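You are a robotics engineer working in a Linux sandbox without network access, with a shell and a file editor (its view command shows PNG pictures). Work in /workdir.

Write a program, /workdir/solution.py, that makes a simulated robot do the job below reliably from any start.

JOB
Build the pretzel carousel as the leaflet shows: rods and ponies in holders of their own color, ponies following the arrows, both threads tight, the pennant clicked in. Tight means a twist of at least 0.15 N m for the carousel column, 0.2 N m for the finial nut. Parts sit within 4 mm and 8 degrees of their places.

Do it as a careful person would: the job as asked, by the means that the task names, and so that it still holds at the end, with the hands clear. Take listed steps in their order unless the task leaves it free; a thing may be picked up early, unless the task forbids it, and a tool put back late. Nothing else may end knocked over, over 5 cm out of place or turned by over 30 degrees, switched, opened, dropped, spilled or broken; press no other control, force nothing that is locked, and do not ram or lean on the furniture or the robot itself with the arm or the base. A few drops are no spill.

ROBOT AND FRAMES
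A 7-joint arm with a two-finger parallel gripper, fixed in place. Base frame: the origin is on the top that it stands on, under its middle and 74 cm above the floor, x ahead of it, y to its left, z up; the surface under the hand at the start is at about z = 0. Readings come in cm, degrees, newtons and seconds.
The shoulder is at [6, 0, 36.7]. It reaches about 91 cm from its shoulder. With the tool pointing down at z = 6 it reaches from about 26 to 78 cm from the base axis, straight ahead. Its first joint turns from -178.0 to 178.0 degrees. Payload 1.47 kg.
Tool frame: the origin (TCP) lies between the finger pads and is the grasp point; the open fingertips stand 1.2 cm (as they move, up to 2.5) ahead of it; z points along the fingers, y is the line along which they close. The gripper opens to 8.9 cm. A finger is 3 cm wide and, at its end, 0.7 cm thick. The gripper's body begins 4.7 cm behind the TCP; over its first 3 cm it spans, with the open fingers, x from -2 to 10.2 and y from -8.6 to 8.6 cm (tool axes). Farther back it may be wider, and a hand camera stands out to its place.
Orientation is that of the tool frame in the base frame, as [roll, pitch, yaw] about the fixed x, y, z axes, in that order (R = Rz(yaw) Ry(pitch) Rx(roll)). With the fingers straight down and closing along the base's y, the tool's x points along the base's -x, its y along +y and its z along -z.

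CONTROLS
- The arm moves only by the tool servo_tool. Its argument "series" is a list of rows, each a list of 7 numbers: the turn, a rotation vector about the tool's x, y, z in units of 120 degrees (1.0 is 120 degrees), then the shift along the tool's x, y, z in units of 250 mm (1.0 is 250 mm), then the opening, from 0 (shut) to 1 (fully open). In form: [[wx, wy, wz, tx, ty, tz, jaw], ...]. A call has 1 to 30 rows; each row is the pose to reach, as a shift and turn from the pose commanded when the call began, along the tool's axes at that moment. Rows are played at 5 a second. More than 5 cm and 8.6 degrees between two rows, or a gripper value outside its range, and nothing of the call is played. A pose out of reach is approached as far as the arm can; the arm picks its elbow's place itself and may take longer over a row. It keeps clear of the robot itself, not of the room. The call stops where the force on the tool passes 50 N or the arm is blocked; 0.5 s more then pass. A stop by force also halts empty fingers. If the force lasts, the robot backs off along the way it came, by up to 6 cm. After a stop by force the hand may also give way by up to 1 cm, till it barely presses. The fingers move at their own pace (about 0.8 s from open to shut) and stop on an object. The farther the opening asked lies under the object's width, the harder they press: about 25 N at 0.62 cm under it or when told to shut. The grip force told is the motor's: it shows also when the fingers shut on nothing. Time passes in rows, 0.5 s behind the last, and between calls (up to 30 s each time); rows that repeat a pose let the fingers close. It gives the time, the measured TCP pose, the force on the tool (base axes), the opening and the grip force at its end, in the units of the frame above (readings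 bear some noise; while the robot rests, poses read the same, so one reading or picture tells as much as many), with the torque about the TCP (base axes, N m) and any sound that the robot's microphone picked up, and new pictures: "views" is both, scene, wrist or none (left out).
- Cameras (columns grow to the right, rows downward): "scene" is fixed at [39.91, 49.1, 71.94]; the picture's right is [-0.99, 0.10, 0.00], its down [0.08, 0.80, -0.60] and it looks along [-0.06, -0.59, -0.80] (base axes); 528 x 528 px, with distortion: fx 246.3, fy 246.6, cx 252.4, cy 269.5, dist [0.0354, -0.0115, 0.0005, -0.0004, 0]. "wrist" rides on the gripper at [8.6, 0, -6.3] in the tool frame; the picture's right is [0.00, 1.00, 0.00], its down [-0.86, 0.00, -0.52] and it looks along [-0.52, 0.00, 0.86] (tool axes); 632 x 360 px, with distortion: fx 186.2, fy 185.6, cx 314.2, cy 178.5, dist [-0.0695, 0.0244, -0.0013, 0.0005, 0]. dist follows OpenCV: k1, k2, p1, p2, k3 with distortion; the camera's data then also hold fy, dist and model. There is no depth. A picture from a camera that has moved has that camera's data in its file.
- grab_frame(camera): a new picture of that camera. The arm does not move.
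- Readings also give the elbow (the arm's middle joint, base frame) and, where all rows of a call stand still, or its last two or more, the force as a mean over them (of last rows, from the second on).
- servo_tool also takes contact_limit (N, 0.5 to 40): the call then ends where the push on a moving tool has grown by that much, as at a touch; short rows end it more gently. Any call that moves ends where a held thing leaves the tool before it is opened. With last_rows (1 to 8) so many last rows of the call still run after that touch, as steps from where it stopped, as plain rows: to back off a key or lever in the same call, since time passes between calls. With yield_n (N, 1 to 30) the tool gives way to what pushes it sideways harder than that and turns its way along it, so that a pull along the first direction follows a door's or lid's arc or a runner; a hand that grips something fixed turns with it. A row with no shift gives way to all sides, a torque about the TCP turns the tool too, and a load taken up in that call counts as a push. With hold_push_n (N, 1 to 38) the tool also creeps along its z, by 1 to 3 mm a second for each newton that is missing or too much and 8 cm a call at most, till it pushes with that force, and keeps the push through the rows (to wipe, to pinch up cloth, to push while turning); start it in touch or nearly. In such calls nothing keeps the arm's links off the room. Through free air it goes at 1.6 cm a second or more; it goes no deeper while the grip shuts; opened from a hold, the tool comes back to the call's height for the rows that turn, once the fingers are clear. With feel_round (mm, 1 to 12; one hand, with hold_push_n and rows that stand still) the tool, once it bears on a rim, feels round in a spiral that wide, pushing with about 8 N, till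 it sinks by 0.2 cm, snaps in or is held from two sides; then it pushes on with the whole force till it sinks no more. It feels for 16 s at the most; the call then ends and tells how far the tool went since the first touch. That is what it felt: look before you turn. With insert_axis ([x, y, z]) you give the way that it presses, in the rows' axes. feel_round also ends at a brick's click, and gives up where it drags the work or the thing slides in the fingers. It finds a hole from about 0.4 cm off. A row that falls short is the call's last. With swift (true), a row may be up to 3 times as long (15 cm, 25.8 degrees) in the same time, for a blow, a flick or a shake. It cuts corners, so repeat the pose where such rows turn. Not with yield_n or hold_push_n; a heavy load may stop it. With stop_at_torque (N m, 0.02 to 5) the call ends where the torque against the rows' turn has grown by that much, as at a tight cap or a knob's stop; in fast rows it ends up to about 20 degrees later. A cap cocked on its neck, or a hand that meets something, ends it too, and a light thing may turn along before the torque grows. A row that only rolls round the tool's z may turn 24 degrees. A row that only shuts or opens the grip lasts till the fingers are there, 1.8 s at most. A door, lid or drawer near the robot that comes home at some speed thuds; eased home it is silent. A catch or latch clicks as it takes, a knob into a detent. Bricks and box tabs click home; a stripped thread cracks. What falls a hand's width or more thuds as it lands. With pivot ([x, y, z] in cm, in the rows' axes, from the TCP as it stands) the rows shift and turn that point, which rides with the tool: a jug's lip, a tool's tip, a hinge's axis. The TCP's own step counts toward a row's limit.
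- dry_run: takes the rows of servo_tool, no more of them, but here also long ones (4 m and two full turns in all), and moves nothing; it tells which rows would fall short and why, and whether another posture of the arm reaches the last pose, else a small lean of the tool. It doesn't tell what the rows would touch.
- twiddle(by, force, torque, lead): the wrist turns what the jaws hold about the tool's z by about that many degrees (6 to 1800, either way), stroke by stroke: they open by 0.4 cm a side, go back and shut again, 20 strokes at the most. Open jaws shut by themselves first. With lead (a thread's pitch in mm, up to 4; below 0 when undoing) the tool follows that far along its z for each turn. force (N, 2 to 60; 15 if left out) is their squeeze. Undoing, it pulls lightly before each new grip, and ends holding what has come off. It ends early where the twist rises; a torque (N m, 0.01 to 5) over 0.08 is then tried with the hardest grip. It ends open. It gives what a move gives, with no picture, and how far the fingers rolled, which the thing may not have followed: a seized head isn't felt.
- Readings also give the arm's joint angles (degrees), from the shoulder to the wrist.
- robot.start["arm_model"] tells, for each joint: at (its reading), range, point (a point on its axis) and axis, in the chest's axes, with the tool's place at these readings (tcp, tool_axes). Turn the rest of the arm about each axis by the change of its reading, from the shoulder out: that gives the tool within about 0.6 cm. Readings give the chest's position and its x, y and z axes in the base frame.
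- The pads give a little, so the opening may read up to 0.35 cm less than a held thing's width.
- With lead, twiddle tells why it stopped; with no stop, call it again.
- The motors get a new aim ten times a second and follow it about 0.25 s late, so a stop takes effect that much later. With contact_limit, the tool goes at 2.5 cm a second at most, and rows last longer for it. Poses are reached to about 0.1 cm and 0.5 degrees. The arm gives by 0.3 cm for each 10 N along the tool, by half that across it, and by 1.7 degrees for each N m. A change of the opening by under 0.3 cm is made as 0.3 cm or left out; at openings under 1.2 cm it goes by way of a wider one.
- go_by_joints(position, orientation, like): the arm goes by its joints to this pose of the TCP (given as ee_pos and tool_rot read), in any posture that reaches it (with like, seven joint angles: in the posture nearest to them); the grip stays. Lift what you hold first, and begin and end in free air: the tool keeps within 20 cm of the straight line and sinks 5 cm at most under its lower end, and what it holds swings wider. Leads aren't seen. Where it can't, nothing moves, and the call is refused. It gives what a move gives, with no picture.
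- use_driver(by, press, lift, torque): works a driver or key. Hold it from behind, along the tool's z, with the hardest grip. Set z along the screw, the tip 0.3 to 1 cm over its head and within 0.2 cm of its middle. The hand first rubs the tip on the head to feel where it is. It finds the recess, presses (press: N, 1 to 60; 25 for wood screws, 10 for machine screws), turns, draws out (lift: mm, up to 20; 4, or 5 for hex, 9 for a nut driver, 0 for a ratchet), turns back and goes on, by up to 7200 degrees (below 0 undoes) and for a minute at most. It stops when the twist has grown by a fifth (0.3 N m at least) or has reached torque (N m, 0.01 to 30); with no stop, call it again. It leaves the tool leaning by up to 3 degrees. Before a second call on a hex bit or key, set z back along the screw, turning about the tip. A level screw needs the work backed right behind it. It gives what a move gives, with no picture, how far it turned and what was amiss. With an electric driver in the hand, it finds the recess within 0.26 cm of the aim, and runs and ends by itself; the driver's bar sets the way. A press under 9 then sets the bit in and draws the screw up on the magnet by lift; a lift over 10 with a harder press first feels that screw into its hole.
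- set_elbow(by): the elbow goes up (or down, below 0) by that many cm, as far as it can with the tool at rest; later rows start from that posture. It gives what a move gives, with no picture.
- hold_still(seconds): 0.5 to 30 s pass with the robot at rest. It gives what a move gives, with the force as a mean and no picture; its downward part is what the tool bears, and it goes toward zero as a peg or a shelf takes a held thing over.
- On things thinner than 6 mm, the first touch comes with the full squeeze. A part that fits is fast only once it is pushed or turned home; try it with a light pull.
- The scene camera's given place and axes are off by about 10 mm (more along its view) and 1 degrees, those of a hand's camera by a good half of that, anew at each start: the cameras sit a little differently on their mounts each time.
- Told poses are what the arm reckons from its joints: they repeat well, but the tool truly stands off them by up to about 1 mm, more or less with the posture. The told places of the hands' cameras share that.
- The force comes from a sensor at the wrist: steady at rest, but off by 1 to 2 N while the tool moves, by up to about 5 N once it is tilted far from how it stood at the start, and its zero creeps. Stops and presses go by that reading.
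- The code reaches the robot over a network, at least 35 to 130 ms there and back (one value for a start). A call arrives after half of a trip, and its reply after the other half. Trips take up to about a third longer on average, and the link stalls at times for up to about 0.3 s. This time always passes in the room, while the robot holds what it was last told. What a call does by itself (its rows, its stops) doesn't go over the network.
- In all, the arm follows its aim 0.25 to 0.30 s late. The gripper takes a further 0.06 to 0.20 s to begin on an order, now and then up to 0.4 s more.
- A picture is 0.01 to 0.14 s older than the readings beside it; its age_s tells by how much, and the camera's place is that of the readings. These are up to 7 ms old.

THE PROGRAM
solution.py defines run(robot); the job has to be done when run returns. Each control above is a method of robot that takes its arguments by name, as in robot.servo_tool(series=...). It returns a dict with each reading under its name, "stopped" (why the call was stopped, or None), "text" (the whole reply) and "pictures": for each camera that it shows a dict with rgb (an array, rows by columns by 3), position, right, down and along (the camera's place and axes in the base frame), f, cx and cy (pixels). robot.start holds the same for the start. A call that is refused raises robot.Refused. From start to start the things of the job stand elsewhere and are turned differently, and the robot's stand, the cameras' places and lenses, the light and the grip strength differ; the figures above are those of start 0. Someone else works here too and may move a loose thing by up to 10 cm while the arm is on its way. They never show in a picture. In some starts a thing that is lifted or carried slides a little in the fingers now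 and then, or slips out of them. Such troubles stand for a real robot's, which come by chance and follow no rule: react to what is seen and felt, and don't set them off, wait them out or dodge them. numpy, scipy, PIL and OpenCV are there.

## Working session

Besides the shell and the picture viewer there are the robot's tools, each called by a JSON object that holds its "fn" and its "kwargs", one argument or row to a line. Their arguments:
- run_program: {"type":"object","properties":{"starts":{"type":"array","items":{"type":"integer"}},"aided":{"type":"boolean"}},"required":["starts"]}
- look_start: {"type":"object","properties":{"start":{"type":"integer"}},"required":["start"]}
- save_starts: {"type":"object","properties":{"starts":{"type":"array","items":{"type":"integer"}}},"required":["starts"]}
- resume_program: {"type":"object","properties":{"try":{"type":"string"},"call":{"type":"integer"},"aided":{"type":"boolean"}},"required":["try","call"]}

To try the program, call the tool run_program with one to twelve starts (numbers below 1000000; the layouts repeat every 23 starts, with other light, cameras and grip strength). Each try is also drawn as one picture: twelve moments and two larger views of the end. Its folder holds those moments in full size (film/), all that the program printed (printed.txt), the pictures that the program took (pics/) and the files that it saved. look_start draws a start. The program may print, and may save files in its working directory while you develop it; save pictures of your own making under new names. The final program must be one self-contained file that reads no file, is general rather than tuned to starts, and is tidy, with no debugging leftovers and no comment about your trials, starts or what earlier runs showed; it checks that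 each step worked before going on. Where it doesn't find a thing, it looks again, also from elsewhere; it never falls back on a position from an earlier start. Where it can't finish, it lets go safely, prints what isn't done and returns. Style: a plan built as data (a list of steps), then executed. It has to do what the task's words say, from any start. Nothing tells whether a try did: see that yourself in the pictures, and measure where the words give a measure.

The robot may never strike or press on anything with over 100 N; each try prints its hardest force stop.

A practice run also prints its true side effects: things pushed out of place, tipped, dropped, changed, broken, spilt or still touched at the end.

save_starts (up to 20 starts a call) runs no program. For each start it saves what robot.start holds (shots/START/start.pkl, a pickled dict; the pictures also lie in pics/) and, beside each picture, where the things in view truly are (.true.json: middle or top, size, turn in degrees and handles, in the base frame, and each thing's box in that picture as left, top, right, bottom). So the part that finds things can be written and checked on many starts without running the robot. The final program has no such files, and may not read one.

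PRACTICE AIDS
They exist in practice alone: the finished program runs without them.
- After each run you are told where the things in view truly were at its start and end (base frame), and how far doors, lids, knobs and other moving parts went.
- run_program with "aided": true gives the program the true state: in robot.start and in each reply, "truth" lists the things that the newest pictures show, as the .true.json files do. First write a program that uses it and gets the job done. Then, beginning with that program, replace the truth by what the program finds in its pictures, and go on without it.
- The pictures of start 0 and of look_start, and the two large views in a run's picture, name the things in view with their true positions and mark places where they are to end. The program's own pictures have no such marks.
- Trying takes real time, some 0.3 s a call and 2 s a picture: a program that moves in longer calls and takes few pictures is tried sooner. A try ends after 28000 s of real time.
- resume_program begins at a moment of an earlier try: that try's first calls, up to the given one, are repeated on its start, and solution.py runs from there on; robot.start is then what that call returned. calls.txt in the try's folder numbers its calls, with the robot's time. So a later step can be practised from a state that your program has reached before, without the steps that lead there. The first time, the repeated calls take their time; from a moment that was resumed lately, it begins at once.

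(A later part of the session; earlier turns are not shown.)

{"fn": "run_program", "kwargs": {
  "starts": [1082,1083,1084,1085,1086,1087,1088,1089,1090,1091,1092]
}}

```text
start 1082: the program ran to its end; ended at 1318 s after 613 calls; force stops 0; side effects: none; picture: runs/071_start1082/film.png
truly, at the start (base frame, cm): carousel base middle [43.0, 6.9, 2.1], turned -141.0 degrees; rod guide middle [60.6, 15.7, 1.0], turned -141.0 degrees; pink pretzel rod middle [25.3, 1.3, 7.4], turned 40.0 degrees; white pretzel rod middle [32.6, -7.4, 7.4], turned 40.0 degrees; pink pretzel rod middle [27.7, -1.6, 7.4], turned 40.0 degrees; white pretzel rod middle [35.0, -10.4, 7.4], turned 40.0 degrees; pink pretzel rod middle [30.2, -4.5, 7.4], turned 40.0 degrees; white pretzel rod middle [37.4, -13.3, 7.4], turned 40.0 degrees; blue pony middle [26.7, -18.1, 4.0], turned -153.0 degrees; yellow pony middle [29.4, -23.5, 4.0], turned -153.0 degrees; purple pony middle [32.2, -28.8, 4.0], turned -153.0 degrees; blue pony middle [19.0, -22.0, 4.0], turned -153.0 degrees; yellow pony middle [21.8, -27.4, 4.0], turned -153.0 degrees; purple pony middle [24.5, -32.7, 4.0], turned -153.0 degrees; striped canopy middle [84.3, 20.9, 2.9], turned 115.0 degrees; carousel column middle [48.9, 32.4, 1.1], turned 15.0 degrees
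truly, at the end (base frame, cm): carousel base middle [42.9, 6.9, 2.1], turned -141.0 degrees; pink pretzel rod middle [41.5, 3.2, 8.8], turned -36.0 degrees; white pretzel rod middle [45.4, 3.8, 8.8], turned -51.0 degrees; white pretzel rod middle [38.9, 6.3, 8.8], turned 84.0 degrees; blue pony middle [37.2, 2.3, 5.6], turned -52.0 degrees; yellow pony middle [41.8, 14.2, 5.6], turned -171.0 degrees; purple pony middle [36.1, 9.7, 5.6], turned -111.0 degrees; yellow pony middle [44.1, -0.4, 5.6], turned 8.0 degrees; purple pony middle [49.9, 4.2, 5.6], turned 68.0 degrees; striped canopy middle [42.9, 6.9, 15.9], turned 151.0 degrees; carousel column middle [42.9, 6.9, 11.2], turned 109.0 degrees; finial nut middle [42.9, 6.9, 20.2], turned 155.0 degrees; pennant middle [42.7, 8.5, 22.7], turned 98.0 degrees; rod holder middle [30.0, -4.3, 1.5], turned -140.0 degrees; peg block middle [49.6, 23.1, 1.2], turned -118.0 degrees
done: make room round the base
done: screw on the column
done: seat the rod guide
done: seat the white rod
done: seat the white rod
done: seat the white rod
done: seat the pink rod
done: seat the pink rod
done: seat the pink rod
done: seat the purple pony
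done: seat the purple pony
done: seat the yellow pony
done: seat the yellow pony
done: seat the blue pony
done: seat the blue pony
done: look over the base
done: seat the canopy
done: screw on the finial nut
done: click in the pennant
done: look over the base

start 1083: the program ran to its end; ended at 1390 s after 621 calls; force stops 0; side effects: none; picture: runs/071_start1083/film.png
truly, at the start (base frame, cm): carousel base middle [25.0, 28.5, 2.1], turned 0.0 degrees; rod guide middle [6.9, 35.1, 1.0], turned 116.0 degrees; pink pretzel rod middle [41.4, 18.6, 7.4], turned -176.0 degrees; white pretzel rod middle [40.5, 30.0, 7.4], turned -176.0 degrees; pink pretzel rod middle [41.1, 22.4, 7.4], turned -176.0 degrees; white pretzel rod middle [40.2, 33.8, 7.4], turned -176.0 degrees; pink pretzel rod middle [40.8, 26.2, 7.4], turned -176.0 degrees; white pretzel rod middle [39.9, 37.6, 7.4], turned -176.0 degrees; blue pony middle [50.9, 27.3, 4.0], turned -9.0 degrees; yellow pony middle [51.8, 33.2, 4.0], turned -9.0 degrees; purple pony middle [52.7, 39.1, 4.0], turned -9.0 degrees; blue pony middle [59.4, 26.0, 4.0], turned -9.0 degrees; yellow pony middle [60.3, 31.9, 4.0], turned -9.0 degrees; purple pony middle [61.2, 37.9, 4.0], turned -9.0 degrees; striped canopy middle [-19.2, 39.5, 2.9], turned -39.0 degrees; carousel column middle [18.4, 40.5, 1.1], turned -2.0 degrees
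truly, at the end (base frame, cm): carousel base middle [57.1, 2.0, 2.1], turned 0.0 degrees; white pretzel rod middle [57.1, 6.0, 8.8], turned -180.0 degrees; pink pretzel rod middle [53.7, 4.0, 8.8], turned -165.0 degrees; white pretzel rod middle [53.6, 0.0, 8.8], turned 105.0 degrees; pink pretzel rod middle [60.5, 4.0, 8.8], turned 105.0 degrees; blue pony middle [64.5, 1.9, 5.6], turned 89.0 degrees; yellow pony middle [60.8, 8.3, 5.6], turned 149.0 degrees; purple pony middle [53.5, 8.4, 5.6], turned -151.0 degrees; blue pony middle [49.7, 2.1, 5.6], turned -90.0 degrees; yellow pony middle [53.3, -4.4, 5.6], turned -31.0 degrees; striped canopy middle [57.1, 2.0, 15.9], turned -37.0 degrees; carousel column middle [57.1, 2.0, 11.2], turned 177.0 degrees; finial nut middle [57.1, 2.0, 20.2], turned 119.0 degrees; pennant middle [56.7, 3.6, 22.7], turned 104.0 degrees; rod holder middle [40.9, 26.0, 1.5], turned 5.0 degrees
done: make room round the base
done: screw on the column
done: seat the rod guide
done: seat the white rod
done: seat the pink rod
done: seat the white rod
done: seat the pink rod
done: seat the pink rod
done: seat the white rod
done: seat the blue pony
done: seat the yellow pony
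done: seat the blue pony
done: seat the purple pony
done: seat the yellow pony
done: seat the purple pony
done: look over the base
done: seat the canopy
done: screw on the finial nut
click in the pennant: the pennant doesn't go in
done: make room round the base
done: click in the pennant
done: look over the base

start 1084: the program ran to its end; ended at 1283 s after 591 calls; force stops 0; side effects: none; picture: runs/071_start1084/film.png
truly, at the start (base frame, cm): carousel base middle [18.7, -35.5, 2.1], turned 94.0 degrees; rod guide middle [17.3, -52.6, 1.0], turned 88.0 degrees; pink pretzel rod middle [34.5, -18.8, 7.4], turned -86.0 degrees; white pretzel rod middle [23.1, -19.7, 7.4], turned -86.0 degrees; pink pretzel rod middle [30.7, -19.1, 7.4], turned -86.0 degrees; white pretzel rod middle [19.3, -19.9, 7.4], turned -86.0 degrees; pink pretzel rod middle [26.9, -19.4, 7.4], turned -86.0 degrees; white pretzel rod middle [15.6, -20.2, 7.4], turned -86.0 degrees; blue pony middle [29.3, -1.7, 4.0], turned 99.0 degrees; yellow pony middle [23.4, -2.7, 4.0], turned 99.0 degrees; purple pony middle [17.5, -3.7, 4.0], turned 99.0 degrees; blue pony middle [27.9, 6.8, 4.0], turned 99.0 degrees; yellow pony middle [22.0, 5.8, 4.0], turned 99.0 degrees; purple pony middle [16.1, 4.8, 4.0], turned 99.0 degrees; striped canopy middle [29.1, -73.4, 2.9], turned -151.0 degrees; carousel column middle [33.7, -43.2, 1.1], turned -177.0 degrees
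truly, at the end (base frame, cm): carousel base middle [18.7, -35.5, 2.1], turned 93.0 degrees; pink pretzel rod middle [16.6, -32.2, 8.8], turned -116.0 degrees; pink pretzel rod middle [22.7, -35.3, 8.8], turned 4.0 degrees; white pretzel rod middle [20.6, -32.0, 8.8], turned -27.0 degrees; blue pony middle [18.3, -28.1, 5.6], turned -177.0 degrees; yellow pony middle [12.1, -32.2, 5.6], turned -117.0 degrees; yellow pony middle [25.4, -38.9, 5.6], turned 63.0 degrees; purple pony middle [24.9, -31.5, 5.6], turned 123.0 degrees; striped canopy middle [18.7, -35.6, 15.9], turned -156.0 degrees; carousel column middle [18.7, -35.5, 11.2], turned -7.0 degrees; finial nut middle [18.7, -35.5, 20.2], turned -101.0 degrees; pennant middle [18.6, -33.9, 22.7], turned 95.0 degrees; rod holder middle [27.1, -19.4, 1.5], turned 94.0 degrees; pony board middle [22.7, 1.6, 1.1], turned 99.0 degrees; leaflet middle [-4.8, -36.1, 13.3], turned 85.0 degrees; peg block middle [30.0, -51.5, 1.2], turned 90.0 degrees
done: make room round the base
done: screw on the column
done: seat the rod guide
done: seat the pink rod
done: seat the pink rod
done: seat the pink rod
done: seat the white rod
done: seat the white rod
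done: seat the white rod
done: seat the blue pony
done: seat the blue pony
done: seat the yellow pony
done: seat the yellow pony
done: seat the purple pony
done: seat the purple pony
done: look over the base
seat the canopy: the canopy is not where it was
done: seat the canopy
done: screw on the finial nut
done: click in the pennant
done: look over the base

start 1085: the program ran to its end; ended at 1473 s after 744 calls; force stops 0; side effects: none; picture: runs/071_start1085/film.png
truly, at the start (base frame, cm): carousel base middle [35.2, -26.1, 2.1], turned 180.0 degrees; rod guide middle [56.5, -33.5, 1.0], turned -167.0 degrees; pink pretzel rod middle [18.9, -21.5, 7.4], turned 4.0 degrees; white pretzel rod middle [19.7, -32.9, 7.4], turned 4.0 degrees; pink pretzel rod middle [19.1, -25.3, 7.4], turned 4.0 degrees; white pretzel rod middle [20.0, -36.7, 7.4], turned 4.0 degrees; pink pretzel rod middle [19.4, -29.1, 7.4], turned 4.0 degrees; white pretzel rod middle [20.2, -40.5, 7.4], turned 4.0 degrees; blue pony middle [9.3, -20.2, 4.0], turned 178.0 degrees; yellow pony middle [9.1, -26.2, 4.0], turned 178.0 degrees; purple pony middle [8.9, -32.2, 4.0], turned 178.0 degrees; blue pony middle [0.7, -20.0, 4.0], turned 178.0 degrees; yellow pony middle [0.5, -26.0, 4.0], turned 178.0 degrees; purple pony middle [0.3, -32.0, 4.0], turned 178.0 degrees; striped canopy middle [79.6, -41.2, 2.9], turned -129.0 degrees; carousel column middle [74.1, -20.9, 1.1], turned -106.0 degrees
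truly, at the end (base frame, cm): carousel base middle [35.2, -26.1, 2.1], turned 180.0 degrees; white pretzel rod middle [35.2, -30.1, 8.8], turned 30.0 degrees; pink pretzel rod middle [31.7, -28.0, 8.8], turned -60.0 degrees; blue pony middle [27.8, -26.0, 5.6], turned -91.0 degrees; yellow pony middle [31.4, -32.5, 5.6], turned -31.0 degrees; purple pony middle [38.8, -32.5, 5.6], turned 29.0 degrees; purple pony middle [31.6, -19.7, 5.6], turned -150.0 degrees; striped canopy middle [35.3, -26.1, 15.9], turned -130.0 degrees; carousel column middle [35.2, -26.1, 11.2], turned -16.0 degrees; finial nut middle [35.2, -26.1, 20.2], turned 12.0 degrees; pennant middle [36.9, -26.1, 22.7], turned -1.0 degrees; rod holder middle [19.4, -28.9, 1.5], turned -176.0 degrees; peg block middle [51.5, -20.0, 1.2], turned -180.0 degrees; pony board middle [4.4, -26.0, 1.1], turned 177.0 degrees
done: make room round the base
done: screw on the column
done: seat the rod guide
done: seat the white rod
done: seat the white rod
done: seat the white rod
done: seat the pink rod
done: seat the pink rod
done: seat the pink rod
done: seat the purple pony
done: seat the purple pony
done: seat the yellow pony
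done: seat the yellow pony
done: seat the blue pony
done: seat the blue pony
done: look over the base
done: seat the canopy
done: screw on the finial nut
done: click in the pennant
done: look over the base

start 1086: the program ran to its end; ended at 1495 s after 741 calls; force stops 0; side effects: none; picture: runs/071_start1086/film.png
truly, at the start (base frame, cm): carousel base middle [31.0, 34.9, 2.1], turned -82.0 degrees; rod guide middle [31.9, 55.8, 1.0], turned -104.0 degrees; pink pretzel rod middle [21.3, 16.5, 7.4], turned 95.0 degrees; white pretzel rod middle [32.7, 17.5, 7.4], turned 95.0 degrees; pink pretzel rod middle [25.1, 16.8, 7.4], turned 95.0 degrees; white pretzel rod middle [36.5, 17.8, 7.4], turned 95.0 degrees; pink pretzel rod middle [28.9, 17.1, 7.4], turned 95.0 degrees; white pretzel rod middle [40.3, 18.1, 7.4], turned 95.0 degrees; blue pony middle [25.3, 4.6, 4.0], turned -101.0 degrees; yellow pony middle [31.2, 3.5, 4.0], turned -101.0 degrees; purple pony middle [37.1, 2.3, 4.0], turned -101.0 degrees; blue pony middle [23.7, -3.8, 4.0], turned -101.0 degrees; yellow pony middle [29.6, -5.0, 4.0], turned -101.0 degrees; purple pony middle [35.4, -6.1, 4.0], turned -101.0 degrees; striped canopy middle [35.6, 76.8, 2.9], turned -144.0 degrees; carousel column middle [13.1, 37.9, 1.1], turned 40.0 degrees
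truly, at the end (base frame, cm): carousel base middle [31.1, 34.9, 2.1], turned -82.0 degrees; white pretzel rod middle [29.5, 31.1, 8.8], turned -7.0 degrees; pink pretzel rod middle [27.1, 34.2, 8.8], turned -142.0 degrees; white pretzel rod middle [28.5, 38.0, 8.8], turned 158.0 degrees; blue pony middle [30.1, 42.2, 5.6], turned -172.0 degrees; yellow pony middle [24.2, 37.6, 5.6], turned -113.0 degrees; purple pony middle [25.2, 30.4, 5.6], turned -52.0 degrees; blue pony middle [32.0, 27.6, 5.6], turned 8.0 degrees; purple pony middle [36.9, 39.4, 5.6], turned 127.0 degrees; striped canopy middle [31.1, 34.8, 15.9], turned -121.0 degrees; finial nut middle [31.1, 34.9, 20.2], turned -99.0 degrees; pennant middle [29.5, 35.5, 22.7], turned 158.0 degrees; rod holder middle [28.7, 17.1, 1.5], turned -85.0 degrees; peg block middle [20.0, 51.5, 1.2], turned -90.0 degrees; leaflet middle [54.8, 30.6, 13.3], turned -88.0 degrees; pony board middle [30.3, -1.1, 1.1], turned -102.0 degrees
done: make room round the base
done: screw on the column
done: seat the rod guide
done: seat the white rod
done: seat the white rod
done: seat the white rod
done: seat the pink rod
done: seat the pink rod
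done: seat the pink rod
done: seat the purple pony
done: seat the purple pony
done: seat the yellow pony
done: seat the yellow pony
done: seat the blue pony
seat the blue pony: the blue pony doesn't go in
done: seat the blue pony
done: look over the base
done: seat the canopy
done: screw on the finial nut
done: click in the pennant
done: look over the base

start 1087: the program ran to its end; ended at 4068 s after 1903 calls; force stops 0; side effects: none; picture: runs/071_start1087/film.png
truly, at the start (base frame, cm): carousel base middle [26.4, -17.1, 2.1], turned 179.0 degrees; rod guide middle [32.5, 6.6, 1.0], turned -67.0 degrees; pink pretzel rod middle [23.5, -34.7, 7.4], turned 90.0 degrees; white pretzel rod middle [34.9, -34.6, 7.4], turned 90.0 degrees; pink pretzel rod middle [27.3, -34.7, 7.4], turned 90.0 degrees; white pretzel rod middle [38.7, -34.6, 7.4], turned 90.0 degrees; pink pretzel rod middle [31.1, -34.6, 7.4], turned 90.0 degrees; white pretzel rod middle [42.5, -34.6, 7.4], turned 90.0 degrees; blue pony middle [26.3, -42.8, 4.0], turned -97.0 degrees; yellow pony middle [32.2, -43.5, 4.0], turned -97.0 degrees; purple pony middle [38.2, -44.3, 4.0], turned -97.0 degrees; blue pony middle [25.2, -51.3, 4.0], turned -97.0 degrees; yellow pony middle [31.1, -52.1, 4.0], turned -97.0 degrees; purple pony middle [37.1, -52.8, 4.0], turned -97.0 degrees; striped canopy middle [38.9, 27.8, 2.9], turned 102.0 degrees; carousel column middle [8.4, -22.1, 1.1], turned 97.0 degrees
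truly, at the end (base frame, cm): carousel base middle [26.3, -26.4, 2.5], turned 162.0 degrees; rod guide middle [26.5, -25.9, 11.8], turned -96.0 degrees; pink pretzel rod middle [8.9, -49.0, 0.7], turned -106.0 degrees; white pretzel rod middle [24.6, -22.5, 8.9], turned 165.0 degrees; pink pretzel rod middle [32.1, -25.2, 8.0], turned -148.0 degrees; white pretzel rod middle [26.0, -41.5, 1.7], turned -95.0 degrees; pink pretzel rod middle [22.7, -25.9, 9.2], turned -40.0 degrees; white pretzel rod middle [43.3, -36.1, 2.3], turned -177.0 degrees; blue pony middle [26.4, -44.3, 4.1], turned -103.0 degrees; yellow pony middle [32.0, -45.2, 4.0], turned -102.0 degrees; purple pony middle [37.9, -46.5, 4.0], turned -102.0 degrees; blue pony middle [24.0, -52.3, 4.0], turned -102.0 degrees; yellow pony middle [29.8, -53.5, 4.0], turned -102.0 degrees; purple pony middle [36.1, -54.9, 4.0], turned -102.0 degrees; striped canopy middle [38.9, 27.8, 2.9], turned 102.0 degrees; carousel column middle [26.5, -25.9, 11.5], turned -168.0 degrees
it was
done: make room round the base
seat the pink rod: the base is not where it was
seat the pink rod: the arm was stopped on its way: the held thing left the tool; the commanded pose is now the measured one
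done: make room round the base
seat the pink rod: the pink rod is not where it was
seat the white rod: no grip serves for the white rod
seat the pink rod: the base is not where it was
done: make room round the base
seat the pink rod: the base is not where it was
done: make room round the base
seat the pink rod: nothing bears the pink rod
seat the pink rod: nothing bears the pink rod
seat the pink rod: the pink rod doesn't go in
done: make room round the base
seat the pink rod: the pink rod doesn't sit right
seat the pink rod: the fingers don't get round the pink rod
seat the white rod: the base is not where it was
done: make room round the base
seat the white rod: things don't stand as planned
seat the white rod: the white rod is not where it was
seat the white rod: the rod rack is not where it was
seat the white rod: the fingers don't get round the white rod
seat the white rod: no grip serves for the white rod
seat the white rod: the white rod is not where it was
seat the white rod: the rod rack is not where it was
seat the pink rod: the base is not where it was
seat the pink rod: the base is not where it was
done: make room round the base
seat the pink rod: the base is not where it was
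done: make room round the base
seat the pink rod: the base is not where it was
seat the pink rod: the base is not where it was
done: make room round the base
seat the white rod: no grip serves for the white rod
seat the white rod: the white rod is not where it was
seat the white rod: the rod rack is not where it was
seat the white rod: no grip serves for the white rod
seat the white rod: the white rod is not where it was
seat the white rod: no grip serves for the white rod
seat the white rod: the white rod is not where it was
seat the white rod: no grip serves for the white rod
seat the white rod: no grip serves for the white rod
not done: seat the white rod
not done: seat the pink rod
not done: seat the white rod
not done: seat the pink rod
not done: seat the blue pony
not done: seat the yellow pony
not done: seat the blue pony
not done: seat the purple pony
not done: seat the yellow pony
not done: seat the purple pony
not done: look over the base
not done: seat the canopy
not done: screw on the finial nut
not done: click in the pennant
not done: look over the base

start 1088: the program ran to its end; ended at 1427 s after 677 calls; force stops 1, the hardest at 50 N; side effects: none; picture: runs/071_start1088/film.png
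truly, at the start (base frame, cm): carousel base middle [16.8, -34.4, 2.1], turned 7.0 degrees; rod guide middle [42.3, -56.3, 1.0], turned -80.0 degrees; pink pretzel rod middle [28.9, -18.4, 7.4], turned -92.0 degrees; white pretzel rod middle [17.5, -18.0, 7.4], turned -92.0 degrees; pink pretzel rod middle [25.1, -18.2, 7.4], turned -92.0 degrees; white pretzel rod middle [13.7, -17.9, 7.4], turned -92.0 degrees; pink pretzel rod middle [21.3, -18.1, 7.4], turned -92.0 degrees; white pretzel rod middle [9.9, -17.7, 7.4], turned -92.0 degrees; blue pony middle [30.9, -5.7, 4.0], turned 63.0 degrees; yellow pony middle [25.6, -3.1, 4.0], turned 63.0 degrees; purple pony middle [20.2, -0.4, 4.0], turned 63.0 degrees; blue pony middle [34.8, 1.9, 4.0], turned 63.0 degrees; yellow pony middle [29.4, 4.6, 4.0], turned 63.0 degrees; purple pony middle [24.1, 7.3, 4.0], turned 63.0 degrees; striped canopy middle [2.6, -74.1, 2.9], turned 168.0 degrees; carousel column middle [41.6, -33.3, 1.1], turned -7.0 degrees
truly, at the end (base frame, cm): carousel base middle [16.7, -34.4, 2.1], turned 7.0 degrees; pink pretzel rod middle [13.1, -32.7, 8.8], turned -143.0 degrees; white pretzel rod middle [20.4, -35.9, 8.8], turned -23.0 degrees; pink pretzel rod middle [19.9, -32.0, 8.8], turned -68.0 degrees; white pretzel rod middle [16.3, -30.3, 8.8], turned -39.0 degrees; blue pony middle [24.1, -33.5, 5.6], turned 96.0 degrees; yellow pony middle [19.7, -27.6, 5.6], turned 156.0 degrees; purple pony middle [21.1, -40.3, 5.6], turned 36.0 degrees; yellow pony middle [13.8, -41.1, 5.6], turned -24.0 degrees; purple pony middle [12.4, -28.4, 5.6], turned -144.0 degrees; striped canopy middle [16.7, -34.4, 15.9], turned -175.0 degrees; carousel column middle [16.7, -34.4, 11.2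], turned -162.0 degrees; finial nut middle [16.7, -34.4, 20.2], turned -86.0 degrees; pennant middle [15.8, -33.0, 22.7], turned 125.0 degrees; rod holder middle [21.4, -18.1, 1.5], turned 88.0 degrees; pony board middle [27.6, 1.1, 1.1], turned 64.0 degrees
done: make room round the base
screw on the column: the arm was stopped on its way: the held thing left the tool; the commanded pose is now the measured one
done: screw on the column
seat the rod guide: the rod guide is not where it was
done: seat the rod guide
done: seat the pink rod
done: seat the pink rod
done: seat the pink rod
done: seat the white rod
done: seat the white rod
done: seat the white rod
seat the blue pony: things don't stand as planned
done: seat the blue pony
done: seat the blue pony
done: seat the yellow pony
done: seat the yellow pony
done: seat the purple pony
done: seat the purple pony
done: look over the base
done: seat the canopy
done: screw on the finial nut
warning: stopped in row 2: the force on the tool passed its limit at 50 N (the readings are from after the stop); the commanded pose is now the measured one
done: click in the pennant
done: look over the base

start 1089: the program ran to its end; ended at 1382 s after 636 calls; force stops 0; side effects: none; picture: runs/071_start1089/film.png
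truly, at the start (base frame, cm): carousel base middle [40.6, 23.7, 2.1], turned 2.0 degrees; rod guide middle [20.6, 27.4, 1.0], turned -7.0 degrees; pink pretzel rod middle [58.8, 12.0, 7.4], turned -178.0 degrees; white pretzel rod middle [58.3, 23.4, 7.4], turned -178.0 degrees; pink pretzel rod middle [58.6, 15.8, 7.4], turned -178.0 degrees; white pretzel rod middle [58.2, 27.2, 7.4], turned -178.0 degrees; pink pretzel rod middle [58.5, 19.6, 7.4], turned -178.0 degrees; white pretzel rod middle [58.1, 31.0, 7.4], turned -178.0 degrees; blue pony middle [69.5, 20.4, 4.0], turned 12.0 degrees; yellow pony middle [68.3, 26.3, 4.0], turned 12.0 degrees; purple pony middle [67.1, 32.1, 4.0], turned 12.0 degrees; blue pony middle [77.9, 22.1, 4.0], turned 12.0 degrees; yellow pony middle [76.7, 28.0, 4.0], turned 12.0 degrees; purple pony middle [75.5, 33.9, 4.0], turned 12.0 degrees; striped canopy middle [-3.0, 30.9, 2.9], turned 59.0 degrees; carousel column middle [35.8, 4.2, 1.1], turned -31.0 degrees
truly, at the end (base frame, cm): carousel base middle [40.6, 23.7, 2.1], turned 1.0 degrees; yellow pony middle [44.1, 30.2, 5.6], turned 152.0 degrees; purple pony middle [36.8, 30.0, 5.6], turned -149.0 degrees; blue pony middle [33.2, 23.6, 5.6], turned -88.0 degrees; yellow pony middle [37.0, 17.2, 5.6], turned -29.0 degrees; striped canopy middle [40.6, 23.7, 15.9], turned 49.0 degrees; finial nut middle [40.6, 23.7, 20.2], turned 164.0 degrees; pennant middle [42.2, 23.8, 22.7], turned 2.0 degrees; peg block middle [23.5, 15.0, 1.2], turned 0.0 degrees; leaflet middle [40.4, 51.4, 13.3], turned -1.0 degrees
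done: make room round the base
done: screw on the column
done: seat the rod guide
done: seat the pink rod
done: seat the pink rod
done: seat the pink rod
done: seat the white rod
done: seat the white rod
done: seat the white rod
done: seat the blue pony
done: seat the yellow pony
done: seat the purple pony
done: seat the blue pony
done: seat the yellow pony
done: seat the purple pony
done: look over the base
done: seat the canopy
done: screw on the finial nut
done: click in the pennant
done: look over the base

start 1090: the program ran to its end; ended at 1340 s after 664 calls; force stops 0; side effects: none; picture: runs/071_start1090/film.png
truly, at the start (base frame, cm): carousel base middle [34.1, -28.9, 2.1], turned -172.0 degrees; rod guide middle [53.3, -36.8, 1.0], turned 161.0 degrees; pink pretzel rod middle [17.8, -19.0, 7.4], turned 5.0 degrees; white pretzel rod middle [18.7, -30.4, 7.4], turned 5.0 degrees; pink pretzel rod middle [18.1, -22.8, 7.4], turned 5.0 degrees; white pretzel rod middle [19.0, -34.2, 7.4], turned 5.0 degrees; pink pretzel rod middle [18.4, -26.6, 7.4], turned 5.0 degrees; white pretzel rod middle [19.3, -38.0, 7.4], turned 5.0 degrees; blue pony middle [9.6, -37.4, 4.0], turned -179.0 degrees; yellow pony middle [9.7, -43.4, 4.0], turned -179.0 degrees; purple pony middle [9.8, -49.4, 4.0], turned -179.0 degrees; blue pony middle [1.0, -37.6, 4.0], turned -179.0 degrees; yellow pony middle [1.1, -43.6, 4.0], turned -179.0 degrees; purple pony middle [1.2, -49.6, 4.0], turned -179.0 degrees; striped canopy middle [74.8, -31.8, 2.9], turned 129.0 degrees; carousel column middle [33.4, -16.8, 1.1], turned -23.0 degrees
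truly, at the end (base frame, cm): carousel base middle [34.1, -28.9, 2.1], turned -172.0 degrees; white pretzel rod middle [34.7, -32.9, 8.8], turned 38.0 degrees; pink pretzel rod middle [30.9, -31.4, 8.8], turned -52.0 degrees; blue pony middle [26.8, -29.9, 5.6], turned -82.0 degrees; yellow pony middle [31.4, -35.7, 5.6], turned -22.0 degrees; purple pony middle [29.6, -23.0, 5.6], turned -142.0 degrees; yellow pony middle [36.9, -22.0, 5.6], turned 158.0 degrees; purple pony middle [38.6, -34.7, 5.6], turned 37.0 degrees; striped canopy middle [34.1, -28.9, 15.9], turned 124.0 degrees; finial nut middle [34.1, -28.9, 20.2], turned 161.0 degrees; pennant middle [35.8, -28.7, 22.7], turned 7.0 degrees; rod holder middle [18.4, -26.6, 1.5], turned -175.0 degrees; peg block middle [51.5, -20.0, 1.2], turned -180.0 degrees
done: make room round the base
done: screw on the column
done: seat the rod guide
done: seat the white rod
done: seat the white rod
done: seat the white rod
done: seat the pink rod
done: seat the pink rod
done: seat the pink rod
seat the yellow pony: things don't stand as planned
done: seat the yellow pony
done: seat the yellow pony
done: seat the purple pony
done: seat the purple pony
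done: seat the blue pony
done: seat the blue pony
done: look over the base
done: seat the canopy
done: screw on the finial nut
done: click in the pennant
done: look over the base

start 1091: the program ran to its end; ended at 1369 s after 627 calls; force stops 0; side effects: none; picture: runs/071_start1091/film.png
truly, at the start (base frame, cm): carousel base middle [40.6, 25.6, 2.1], turned 102.0 degrees; rod guide middle [20.7, 25.9, 1.0], turned 85.0 degrees; pink pretzel rod middle [57.7, 11.5, 7.4], turned -175.0 degrees; white pretzel rod middle [56.7, 22.9, 7.4], turned -175.0 degrees; pink pretzel rod middle [57.3, 15.3, 7.4], turned -175.0 degrees; white pretzel rod middle [56.4, 26.6, 7.4], turned -175.0 degrees; pink pretzel rod middle [57.0, 19.1, 7.4], turned -175.0 degrees; white pretzel rod middle [56.0, 30.4, 7.4], turned -175.0 degrees; blue pony middle [69.7, 17.2, 4.0], turned 14.0 degrees; yellow pony middle [68.2, 23.1, 4.0], turned 14.0 degrees; purple pony middle [66.7, 28.9, 4.0], turned 14.0 degrees; blue pony middle [78.1, 19.4, 4.0], turned 14.0 degrees; yellow pony middle [76.6, 25.2, 4.0], turned 14.0 degrees; purple pony middle [75.1, 31.0, 4.0], turned 14.0 degrees; striped canopy middle [1.9, 35.7, 2.9], turned -87.0 degrees; carousel column middle [32.5, 8.3, 1.1], turned 84.0 degrees
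truly, at the end (base frame, cm): carousel base middle [40.6, 25.6, 2.1], turned 102.0 degrees; blue pony middle [39.2, 32.8, 5.6], turned -169.0 degrees; yellow pony middle [33.6, 27.9, 5.6], turned -109.0 degrees; purple pony middle [46.2, 30.5, 5.6], turned 131.0 degrees; purple pony middle [35.0, 20.7, 5.6], turned -49.0 degrees; striped canopy middle [40.6, 25.5, 15.9], turned -53.0 degrees; finial nut middle [40.6, 25.6, 20.2], turned -88.0 degrees; pennant middle [41.8, 26.7, 22.7], turned 43.0 degrees; peg block middle [23.5, 15.0, 1.2], turned 0.0 degrees; leaflet middle [47.5, 50.6, 13.3], turned 2.0 degrees
done: make room round the base
done: screw on the column
done: seat the rod guide
done: seat the pink rod
done: seat the pink rod
done: seat the pink rod
done: seat the white rod
done: seat the white rod
done: seat the white rod
done: seat the blue pony
done: seat the yellow pony
done: seat the purple pony
done: seat the blue pony
done: seat the yellow pony
done: seat the purple pony
done: look over the base
done: seat the canopy
done: screw on the finial nut
done: click in the pennant
done: look over the base

start 1092: the program ran to its end; ended at 1485 s after 708 calls; force stops 0; side effects: none; picture: runs/071_start1092/film.png
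truly, at the start (base frame, cm): carousel base middle [40.7, -6.8, 2.1], turned 36.0 degrees; rod guide middle [55.1, 6.8, 1.0], turned -149.0 degrees; pink pretzel rod middle [21.1, -9.7, 7.4], turned 40.0 degrees; white pretzel rod middle [28.4, -18.5, 7.4], turned 40.0 degrees; pink pretzel rod middle [23.5, -12.6, 7.4], turned 40.0 degrees; white pretzel rod middle [30.8, -21.4, 7.4], turned 40.0 degrees; pink pretzel rod middle [26.0, -15.6, 7.4], turned 40.0 degrees; white pretzel rod middle [33.3, -24.3, 7.4], turned 40.0 degrees; blue pony middle [5.4, -20.0, 4.0], turned -100.0 degrees; yellow pony middle [11.3, -21.0, 4.0], turned -100.0 degrees; purple pony middle [17.2, -22.0, 4.0], turned -100.0 degrees; blue pony middle [4.0, -28.4, 4.0], turned -100.0 degrees; yellow pony middle [9.9, -29.5, 4.0], turned -100.0 degrees; purple pony middle [15.8, -30.5, 4.0], turned -100.0 degrees; striped canopy middle [73.1, 22.0, 2.9], turned 5.0 degrees; carousel column middle [50.5, 28.3, 1.1], turned -100.0 degrees
truly, at the end (base frame, cm): carousel base middle [43.2, -4.6, 2.1], turned 37.0 degrees; pink pretzel rod middle [45.5, -7.9, 8.8], turned 22.0 degrees; white pretzel rod middle [41.5, -8.2, 8.8], turned -23.0 degrees; pink pretzel rod middle [39.2, -5.0, 8.8], turned -23.0 degrees; yellow pony middle [44.1, -11.9, 5.6], turned 6.0 degrees; purple pony middle [50.0, -7.5, 5.6], turned 67.0 degrees; blue pony middle [37.2, -9.0, 5.6], turned -54.0 degrees; purple pony middle [36.5, -1.6, 5.6], turned -113.0 degrees; striped canopy middle [43.2, -4.7, 15.9], turned 38.0 degrees; carousel column middle [43.2, -4.6, 11.2], turned -34.0 degrees; finial nut middle [43.2, -4.6, 20.2], turned 141.0 degrees; pennant middle [43.1, -2.9, 22.7], turned 95.0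 degrees; rod holder middle [25.9, -15.4, 1.5], turned -140.0 degrees; peg block middle [43.5, 15.2, 1.2], turned -135.0 degrees; leaflet middle [58.3, -21.0, 13.3], turned -134.0 degrees
done: make room round the base
done: screw on the column
done: seat the rod guide
done: seat the white rod
done: seat the white rod
done: seat the white rod
done: seat the pink rod
done: seat the pink rod
seat the pink rod: the pink rod is not where it was
done: seat the pink rod
done: seat the purple pony
done: seat the yellow pony
done: seat the blue pony
done: seat the purple pony
done: seat the yellow pony
done: seat the blue pony
done: look over the base
done: seat the canopy
done: screw on the finial nut
done: click in the pennant
done: look over the base
```

```bash
cd /workdir; head -30 runs/071_start1087/printed.txt; ls runs/071_start1087/pics | wc -l; head -5 runs/071_start1087/calls.txt | cut -c1-300; grep -n "50 N\|limit" runs/071_start1088/calls.txt | grep -v contact_limit | head
```

```text
make room round the base: the arm was stopped on its way: the held thing left the tool; the commanded pose is now the measured one
done: make room round the base
screw on the column: the column is not where it was
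screw on the column: the base is not where it was
done: make room round the base
done: screw on the column
seat the rod guide: the base is not where it was
done: make room round the base
seat the rod guide: the base is not where it was
done: make room round the base
done: seat the rod guide
seat the white rod: the white rod doesn't go in
seat the white rod: the base is not where it was
done: make room round the base
done: seat the white rod
done: seat the pink rod
seat the white rod: the white rod is not where it was
seat the white rod: no grip serves for the white rod
seat the pink rod: the pink rod is not where it was
seat the pink rod: the pink rod is not where it was
seat the pink rod: the base is not where it was
seat the pink rod: the arm was stopped on its way: the held thing left the tool; the commanded pose is now the measured one
done: make room round the base
seat the pink rod: the pink rod is not where it was
seat the white rod: the white rod is not where it was
seat the white rod: the base is not where it was
seat the white rod: the base is not where it was
done: make room round the base
seat the white rod: the arm was stopped on its way: the held thing left the tool; the commanded pose is now the measured one
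seat the pink rod: the pink rod is not where it was
1196
1 1.8 s servo_tool
2 3.6 s go_by_joints
3 3.7 s grab_frame
4 5.4 s go_by_joints
5 5.5 s grab_frame
```

View /workdir/runs/071_start1087/film.png

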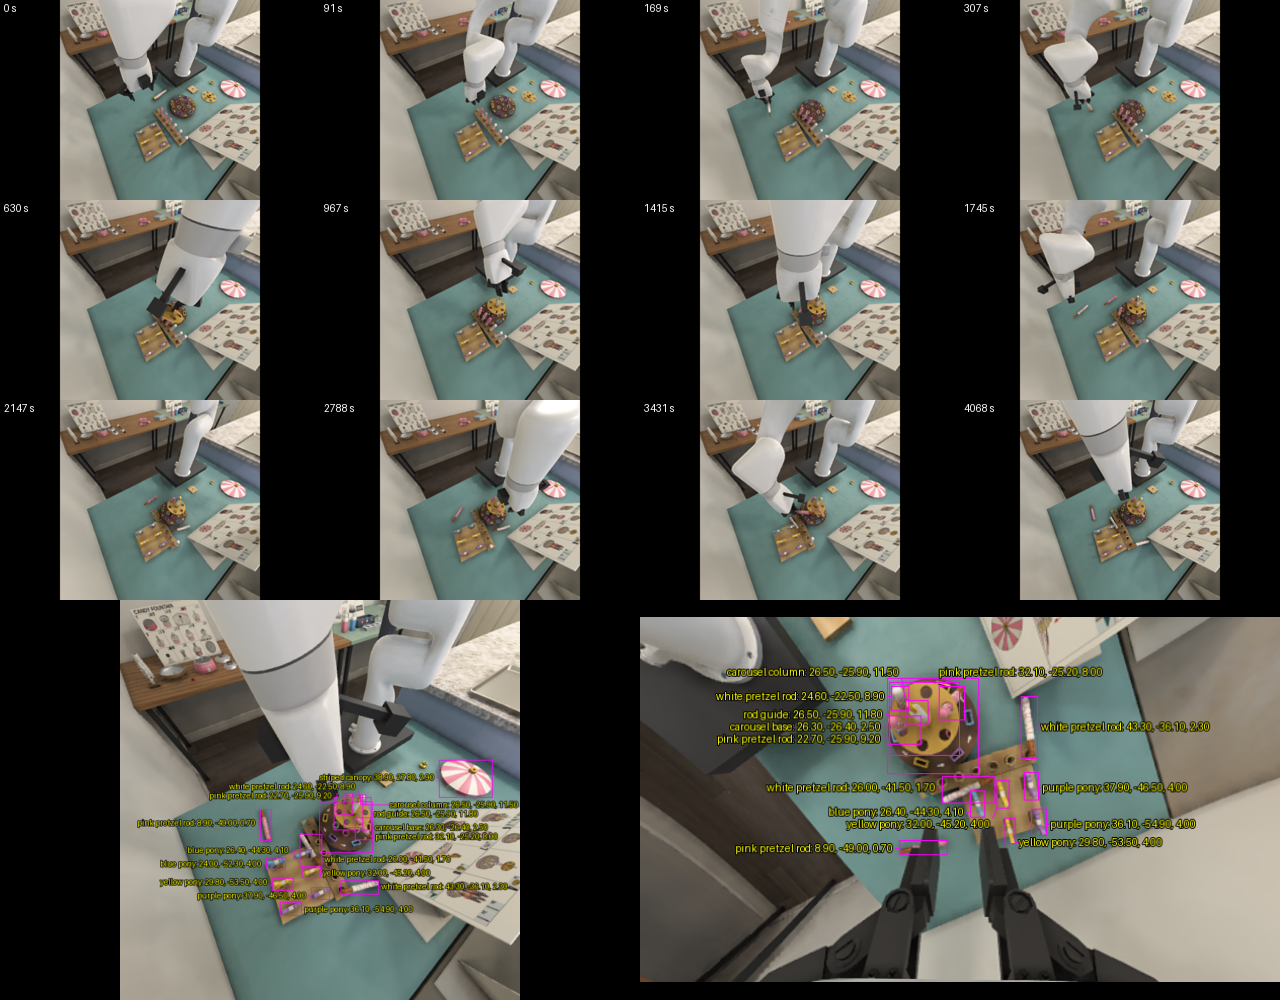

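```bash
cd /workdir && awk '$2>85 && $2<175' runs/071_start1087/calls.txt | tr '\n' ';' | cut -c1-2500; echo; ls runs/071_start1087/pics | head -70 | grep png | tr '\n' ' '; grep -n "^BASE" -A22 src/f_shapes.py; cat src/d_body.py | sed -n 1,94p
```

```text
34 90.7 s servo_tool;35 92.9 s go_by_joints;36 95.4 s go_by_joints;37 95.5 s grab_frame;38 101.2 s servo_tool;39 101.3 s grab_frame;40 103.3 s servo_tool;41 104.7 s servo_tool;42 106.0 s servo_tool;43 107.2 s servo_tool;44 110.6 s servo_tool;45 112.2 s go_by_joints;46 113.5 s servo_tool;47 115.5 s go_by_joints;48 117.2 s go_by_joints;49 117.2 s grab_frame;50 119.3 s go_by_joints;51 121.2 s go_by_joints;52 121.3 s grab_frame;53 124.6 s go_by_joints;54 124.6 s grab_frame;55 141.6 s servo_tool;56 144.6 s go_by_joints;57 144.7 s grab_frame;58 150.4 s servo_tool;59 150.4 s grab_frame;60 152.4 s servo_tool;61 153.8 s servo_tool;62 155.1 s servo_tool;63 156.1 s servo_tool;64 159.6 s servo_tool;65 163.0 s go_by_joints;66 163.1 s grab_frame;67 168.8 s servo_tool;68 168.8 s grab_frame;69 170.7 s servo_tool;70 172.6 s servo_tool;71 174.0 s servo_tool;

000_scene.png 000_wrist.png 003_wrist.png 006_wrist.png 008_wrist.png 012_wrist.png 015_wrist.png 021_wrist.png 024_wrist.png 026_wrist.png 029_wrist.png 031_wrist.png 034_wrist.png 036_wrist.png 040_wrist.png 045_wrist.png 048_wrist.png 060_wrist.png 064_wrist.png 066_wrist.png 070_wrist.png 073_wrist.png 081_wrist.png 084_wrist.png 092_wrist.png 094_wrist.png 096_wrist.png 1001_wrist.png 1003_wrist.png 1006_wrist.png 1009_wrist.png 100_wrist.png 1011_wrist.png 1017_wrist.png 1019_wrist.png 96:BASE_TOP = 2.6
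97-SLOTS = [flat(0, 0, 60 * k) @ flat(7.44, 0, 90, BASE_TOP) for k in range(6)]
98-CUPS = [flat(0, 0, 60 * k + 30) @ flat(4.01, 0, 0, BASE_TOP) for k in range(6)]
99-ARROWS = [flat(0, 0, 60 * k + 30) @ flat(7.85, 0, 90, BASE_TOP) for k in range(6)]
100-POCKET = rectangle(1.05, 0.39)[::-1]
101-SLOT_RIM = [(x, y, 1.2) for x in (-0.9, 0, 0.9) for y in (-0.55, 0.55)]
102-CUP_RIM = ring(0.9, 1.6, 6)
103-
104:BASE = Shape(
105-    [Lathe([(9.2, 0), (9.2, BASE_TOP), (0, BASE_TOP)], pitch=0.8)]
106-    + [Prism(outline, 0, 1.2, T) for T in SLOTS for outline in (rectangle(1.41, 0.75), POCKET)]
107-    + [Lathe([(1.075, 0), (1.075, 1.62), (0.8, 1.62), (0.55, 0)], T) for T in CUPS],
108-    stack((9.2, 0, BASE_TOP), (0.4, BASE_TOP, 3.9))
109-    + sum((box(-1.41, 1.41, -0.75, 0.75, 0, 1.2, T) for T in SLOTS), Blocks())
110-    + sum((cylinder(1.075, 0, 1.62, T) for T in CUPS), Blocks()),
111-    [("brown", np.r_[ring(1.8, BASE_TOP, 6), ring(6.3, BASE_TOP, 6, 30), ring(8.5, BASE_TOP, 12, 15)]),
112-     ("paint", np.concatenate([apply(T, SLOT_RIM[::5]) for T in SLOTS])),
113-     ("candy", np.concatenate([apply(T, CUP_RIM[::3]) for T in CUPS]))],
114-    turns=range(0, 360, 60),
115-    rests={"upright": rest(pinches((0, 0, 2.8), 0.8, ROUND))})
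116-
117-COLUMN = Shape(
118-    [Lathe([(0, 0), (1.47, 0), (1.47, 1.6), (1.12, 1.6), (1.12, 7.8), (0.8, 7.8), (0.8, 14), (0.39, 14),
119-            (0.39, 17.1), (0, 17.1)])],
120-    stack((1.47, 0, 1.6), (1.12, 1.6, 7.8), (0.8, 7.8, 14), (0.39, 14, 17.1)),
121-    [("brass", [(0, y, 0.8) for y in (-0.8, 0, 0.8)]), ("candy", [(0, y, z) for y in (-0.6, 0.6) for z in (2.5, 4, 5.5, 7)]),
122-     ("white", on_axis(9, 10.5, 12, 13.3))],
123-    turns=ROUND,
124-    rests={"lying": rest([grip for along, width, cost in ((6, 2.2, 0), (3.6, 2.2, 1), (10.1, 1.6, 2))
125-                          for grip in pinches((along, 0, 0.25), width, (0, 180), cost=cost)], on_its_side(1.47, 93)),
126-           "upright": rest(pinches((0, 0, 11.3), 1.6, ROUND) + pinches((0, 0, 5.2), 2.2, ROUND, (-45, 45), cost=0.5))})
# ---------------------------------------------------------------- the robot's body

FULL_OPENING = 8.9
CAMERA_PLACE = np.array([8.6, 0.0, -6.3])
CAMERA_LOOK = np.array([-0.5155, 0.0, 0.8569])

# Tubes round the links with all joints at zero: link, one end, other end, radius.
ARM_TUBES = [(0, (6, -1.5, 37), (6, 0, 28), 5.6),
             (1, (6, 8.5, 37), (6, 8.5, 49), 5.2), (1, (6, 8.5, 49), (6, -1.5, 49), 5.2),
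             (2, (6, 0, 55), (11.3, 0, 66), 5.0), (2, (11.3, 3, 66), (11.3, -3, 66), 5.0),
             (3, (11.3, -6.5, 66), (3.5, -6.5, 75), 4.6), (3, (3.5, -6.5, 75), (3.5, 2.5, 75), 4.8),
             (4, (3.5, 0, 81), (3.5, -0.5, 87), 4.8), (4, (3.5, -2.5, 90.5), (3.5, -4.3, 94), 4.2),
             (4, (3.5, -4.5, 97), (3.5, -4.5, 100.3), 4.4), (4, (3.5, -1, 100.3), (3.5, 2.5, 100.3), 4.4),
             (5, (-0.7, 2, 100.3), (-4.1, 1, 100.3), 4.4), (5, (-4.1, 0, 104.5), (-4.1, 0, 108), 4.2)]

# The robot's stand: plate, pedestal, the arm's foot and the camera pole.
STAND = (box(-14.2, 14.2, -13.4, 22.0, 7.0, 10.1) + cylinder(11.0, 0, 8) + cylinder(6.4, 10, 12, flat(6, 0))
         + cylinder(5.2, 12, 26, flat(6, 0)) + box(-5, 2, -3.5, 3.5, 10, 18) + cylinder(4.0, 10, 200, flat(-10, 19)))


def tip_reach(width):
    """How far the fingertips stand ahead of the TCP at this opening."""
    return math.sqrt(5.5 ** 2 - (width / 2 - 0.9) ** 2) - 2.99


def string(a, b, radius, pitch):
    """Balls from a to b."""
    a, b = np.asarray(a, float), np.asarray(b, float)
    P = np.linspace(a, b, max(2, math.ceil(norm(b - a) / pitch) + 1))
    return np.c_[P, np.full(len(P), radius)]


def moved_balls(T, balls):
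    return np.c_[apply(T, balls[:, :3]), balls[:, 3]]


def knuckle(width):
    """Where a finger is hinged, and the elbow of the link that carries it (y, z in the tool frame)."""
    hinge = np.array([width / 2 + 2.6, tip_reach(width) - 6.1])
    root = np.array([3.5, -9.1])
    along = (hinge - root) / 5.5
    return hinge, root + 4.5 * along + 2.15 * np.array([along[1], -along[0]]), root


@functools.lru_cache(maxsize=None)
def finger_balls(width):
    tip, inner = tip_reach(width), width / 2
    balls = [string((x, inner + 0.35, tip - 0.35), (x, inner + 0.35, tip - 3.6), 0.35, 0.6)
             for x in (-1.15, -0.4, 0.4, 1.15)]
    balls += [string((x, inner + 0.85, tip - 1.5), (x, inner + 1.1, tip - 3.8), 0.55, 0.7) for x in (-0.6, 0.6)]
    balls = np.concatenate(balls)
    return np.r_[balls, balls * (1, -1, 1, 1)]


@functools.lru_cache(maxsize=None)
def palm_balls(width):
    """The gripper without its finger pads, with the camera."""
    hinge, elbow, root = knuckle(width)
    balls = [string((0, *hinge), (0, *elbow), 0.85, 0.9), string((0, *elbow), (0, *root), 0.85, 0.9)]
    for x in (-0.65, 0.65):
        balls += [string((x, width / 2 + 1.3, hinge[1] + 1.8), (x, *hinge), 0.8, 0.9),
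                  string((x, width / 2 + 1.1, hinge[1] + 1.5), (x, 2.0, -7.0), 0.7, 1.0)]
    balls += [string((x, 0.5, -5.6), (x, 4.3, -5.6), 0.95, 1.0) for x in (-1.35, 0, 1.35)]
    balls += [string((x, 0.8, z), (x, y, z), r, 1.6) for side in (-1, 1)
              for x, y, z, r in ((0.9 * side, 3.7, -7.4, 1.7), (1.0 * side, 3.2, -10, 2.2), (1.0 * side, 2.2, -13, 2.8))]
    balls += [string((-4.4, y, -9.3), (-4.4, y, -11.5), 1.5, 1.1) for y in (0.7, 2.0)]
    balls = np.concatenate(balls)
    camera = np.r_[[[9.5, 0, -8.2, 2.5]], string((8, 0, -9.6), (3.5, 0, -13.2), 1.0, 1.2)]
    return np.r_[balls, balls * (1, -1, 1, 1), camera]


def hand_blocks(width):
    """What of the gripper stands in its own camera's picture (tool frame)."""
    tip = tip_reach(width)
    hinge, elbow, _ = knuckle(width)
    blocks = box(-2.4, 2.4, -5.4, 5.4, -15, -4.6)
    for s in (-1, 1):
        blocks += box(-1.5, 1.5, s * width / 2, s * (width / 2 + 0.8), tip - 1.2, tip)
        blocks += box(-1.5, 1.5, s * width / 2, s * (width / 2 + 1.5), tip - 4.0, tip - 0.9)
        blocks += box(-1.5, 1.5, s * min(width / 2, 1.2), s * (elbow[0] + 0.8), -9, hinge[1] + 1.4)
        blocks += box(-1.5, 1.5, s * width / 2, s * (hinge[0] + 0.4), hinge[1], tip - 3.6)
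    return blocks


ARM_BALLS = np.concatenate([string(a, b, r, 3.5) for _, a, b, r in ARM_TUBES])
ARM_LINKS = np.concatenate([[link] * len(string(a, b, r, 3.5)) for link, a, b, r in ARM_TUBES])


def arm_centres(links):
    """Centres of the balls round the arm, given the link motions of one posture or of many."""
    L = links[..., ARM_LINKS, :, :]
    return (L[..., :3, :3] @ ARM_BALLS[:, :3, None])[..., 0] + L[..., :3, 3]
```

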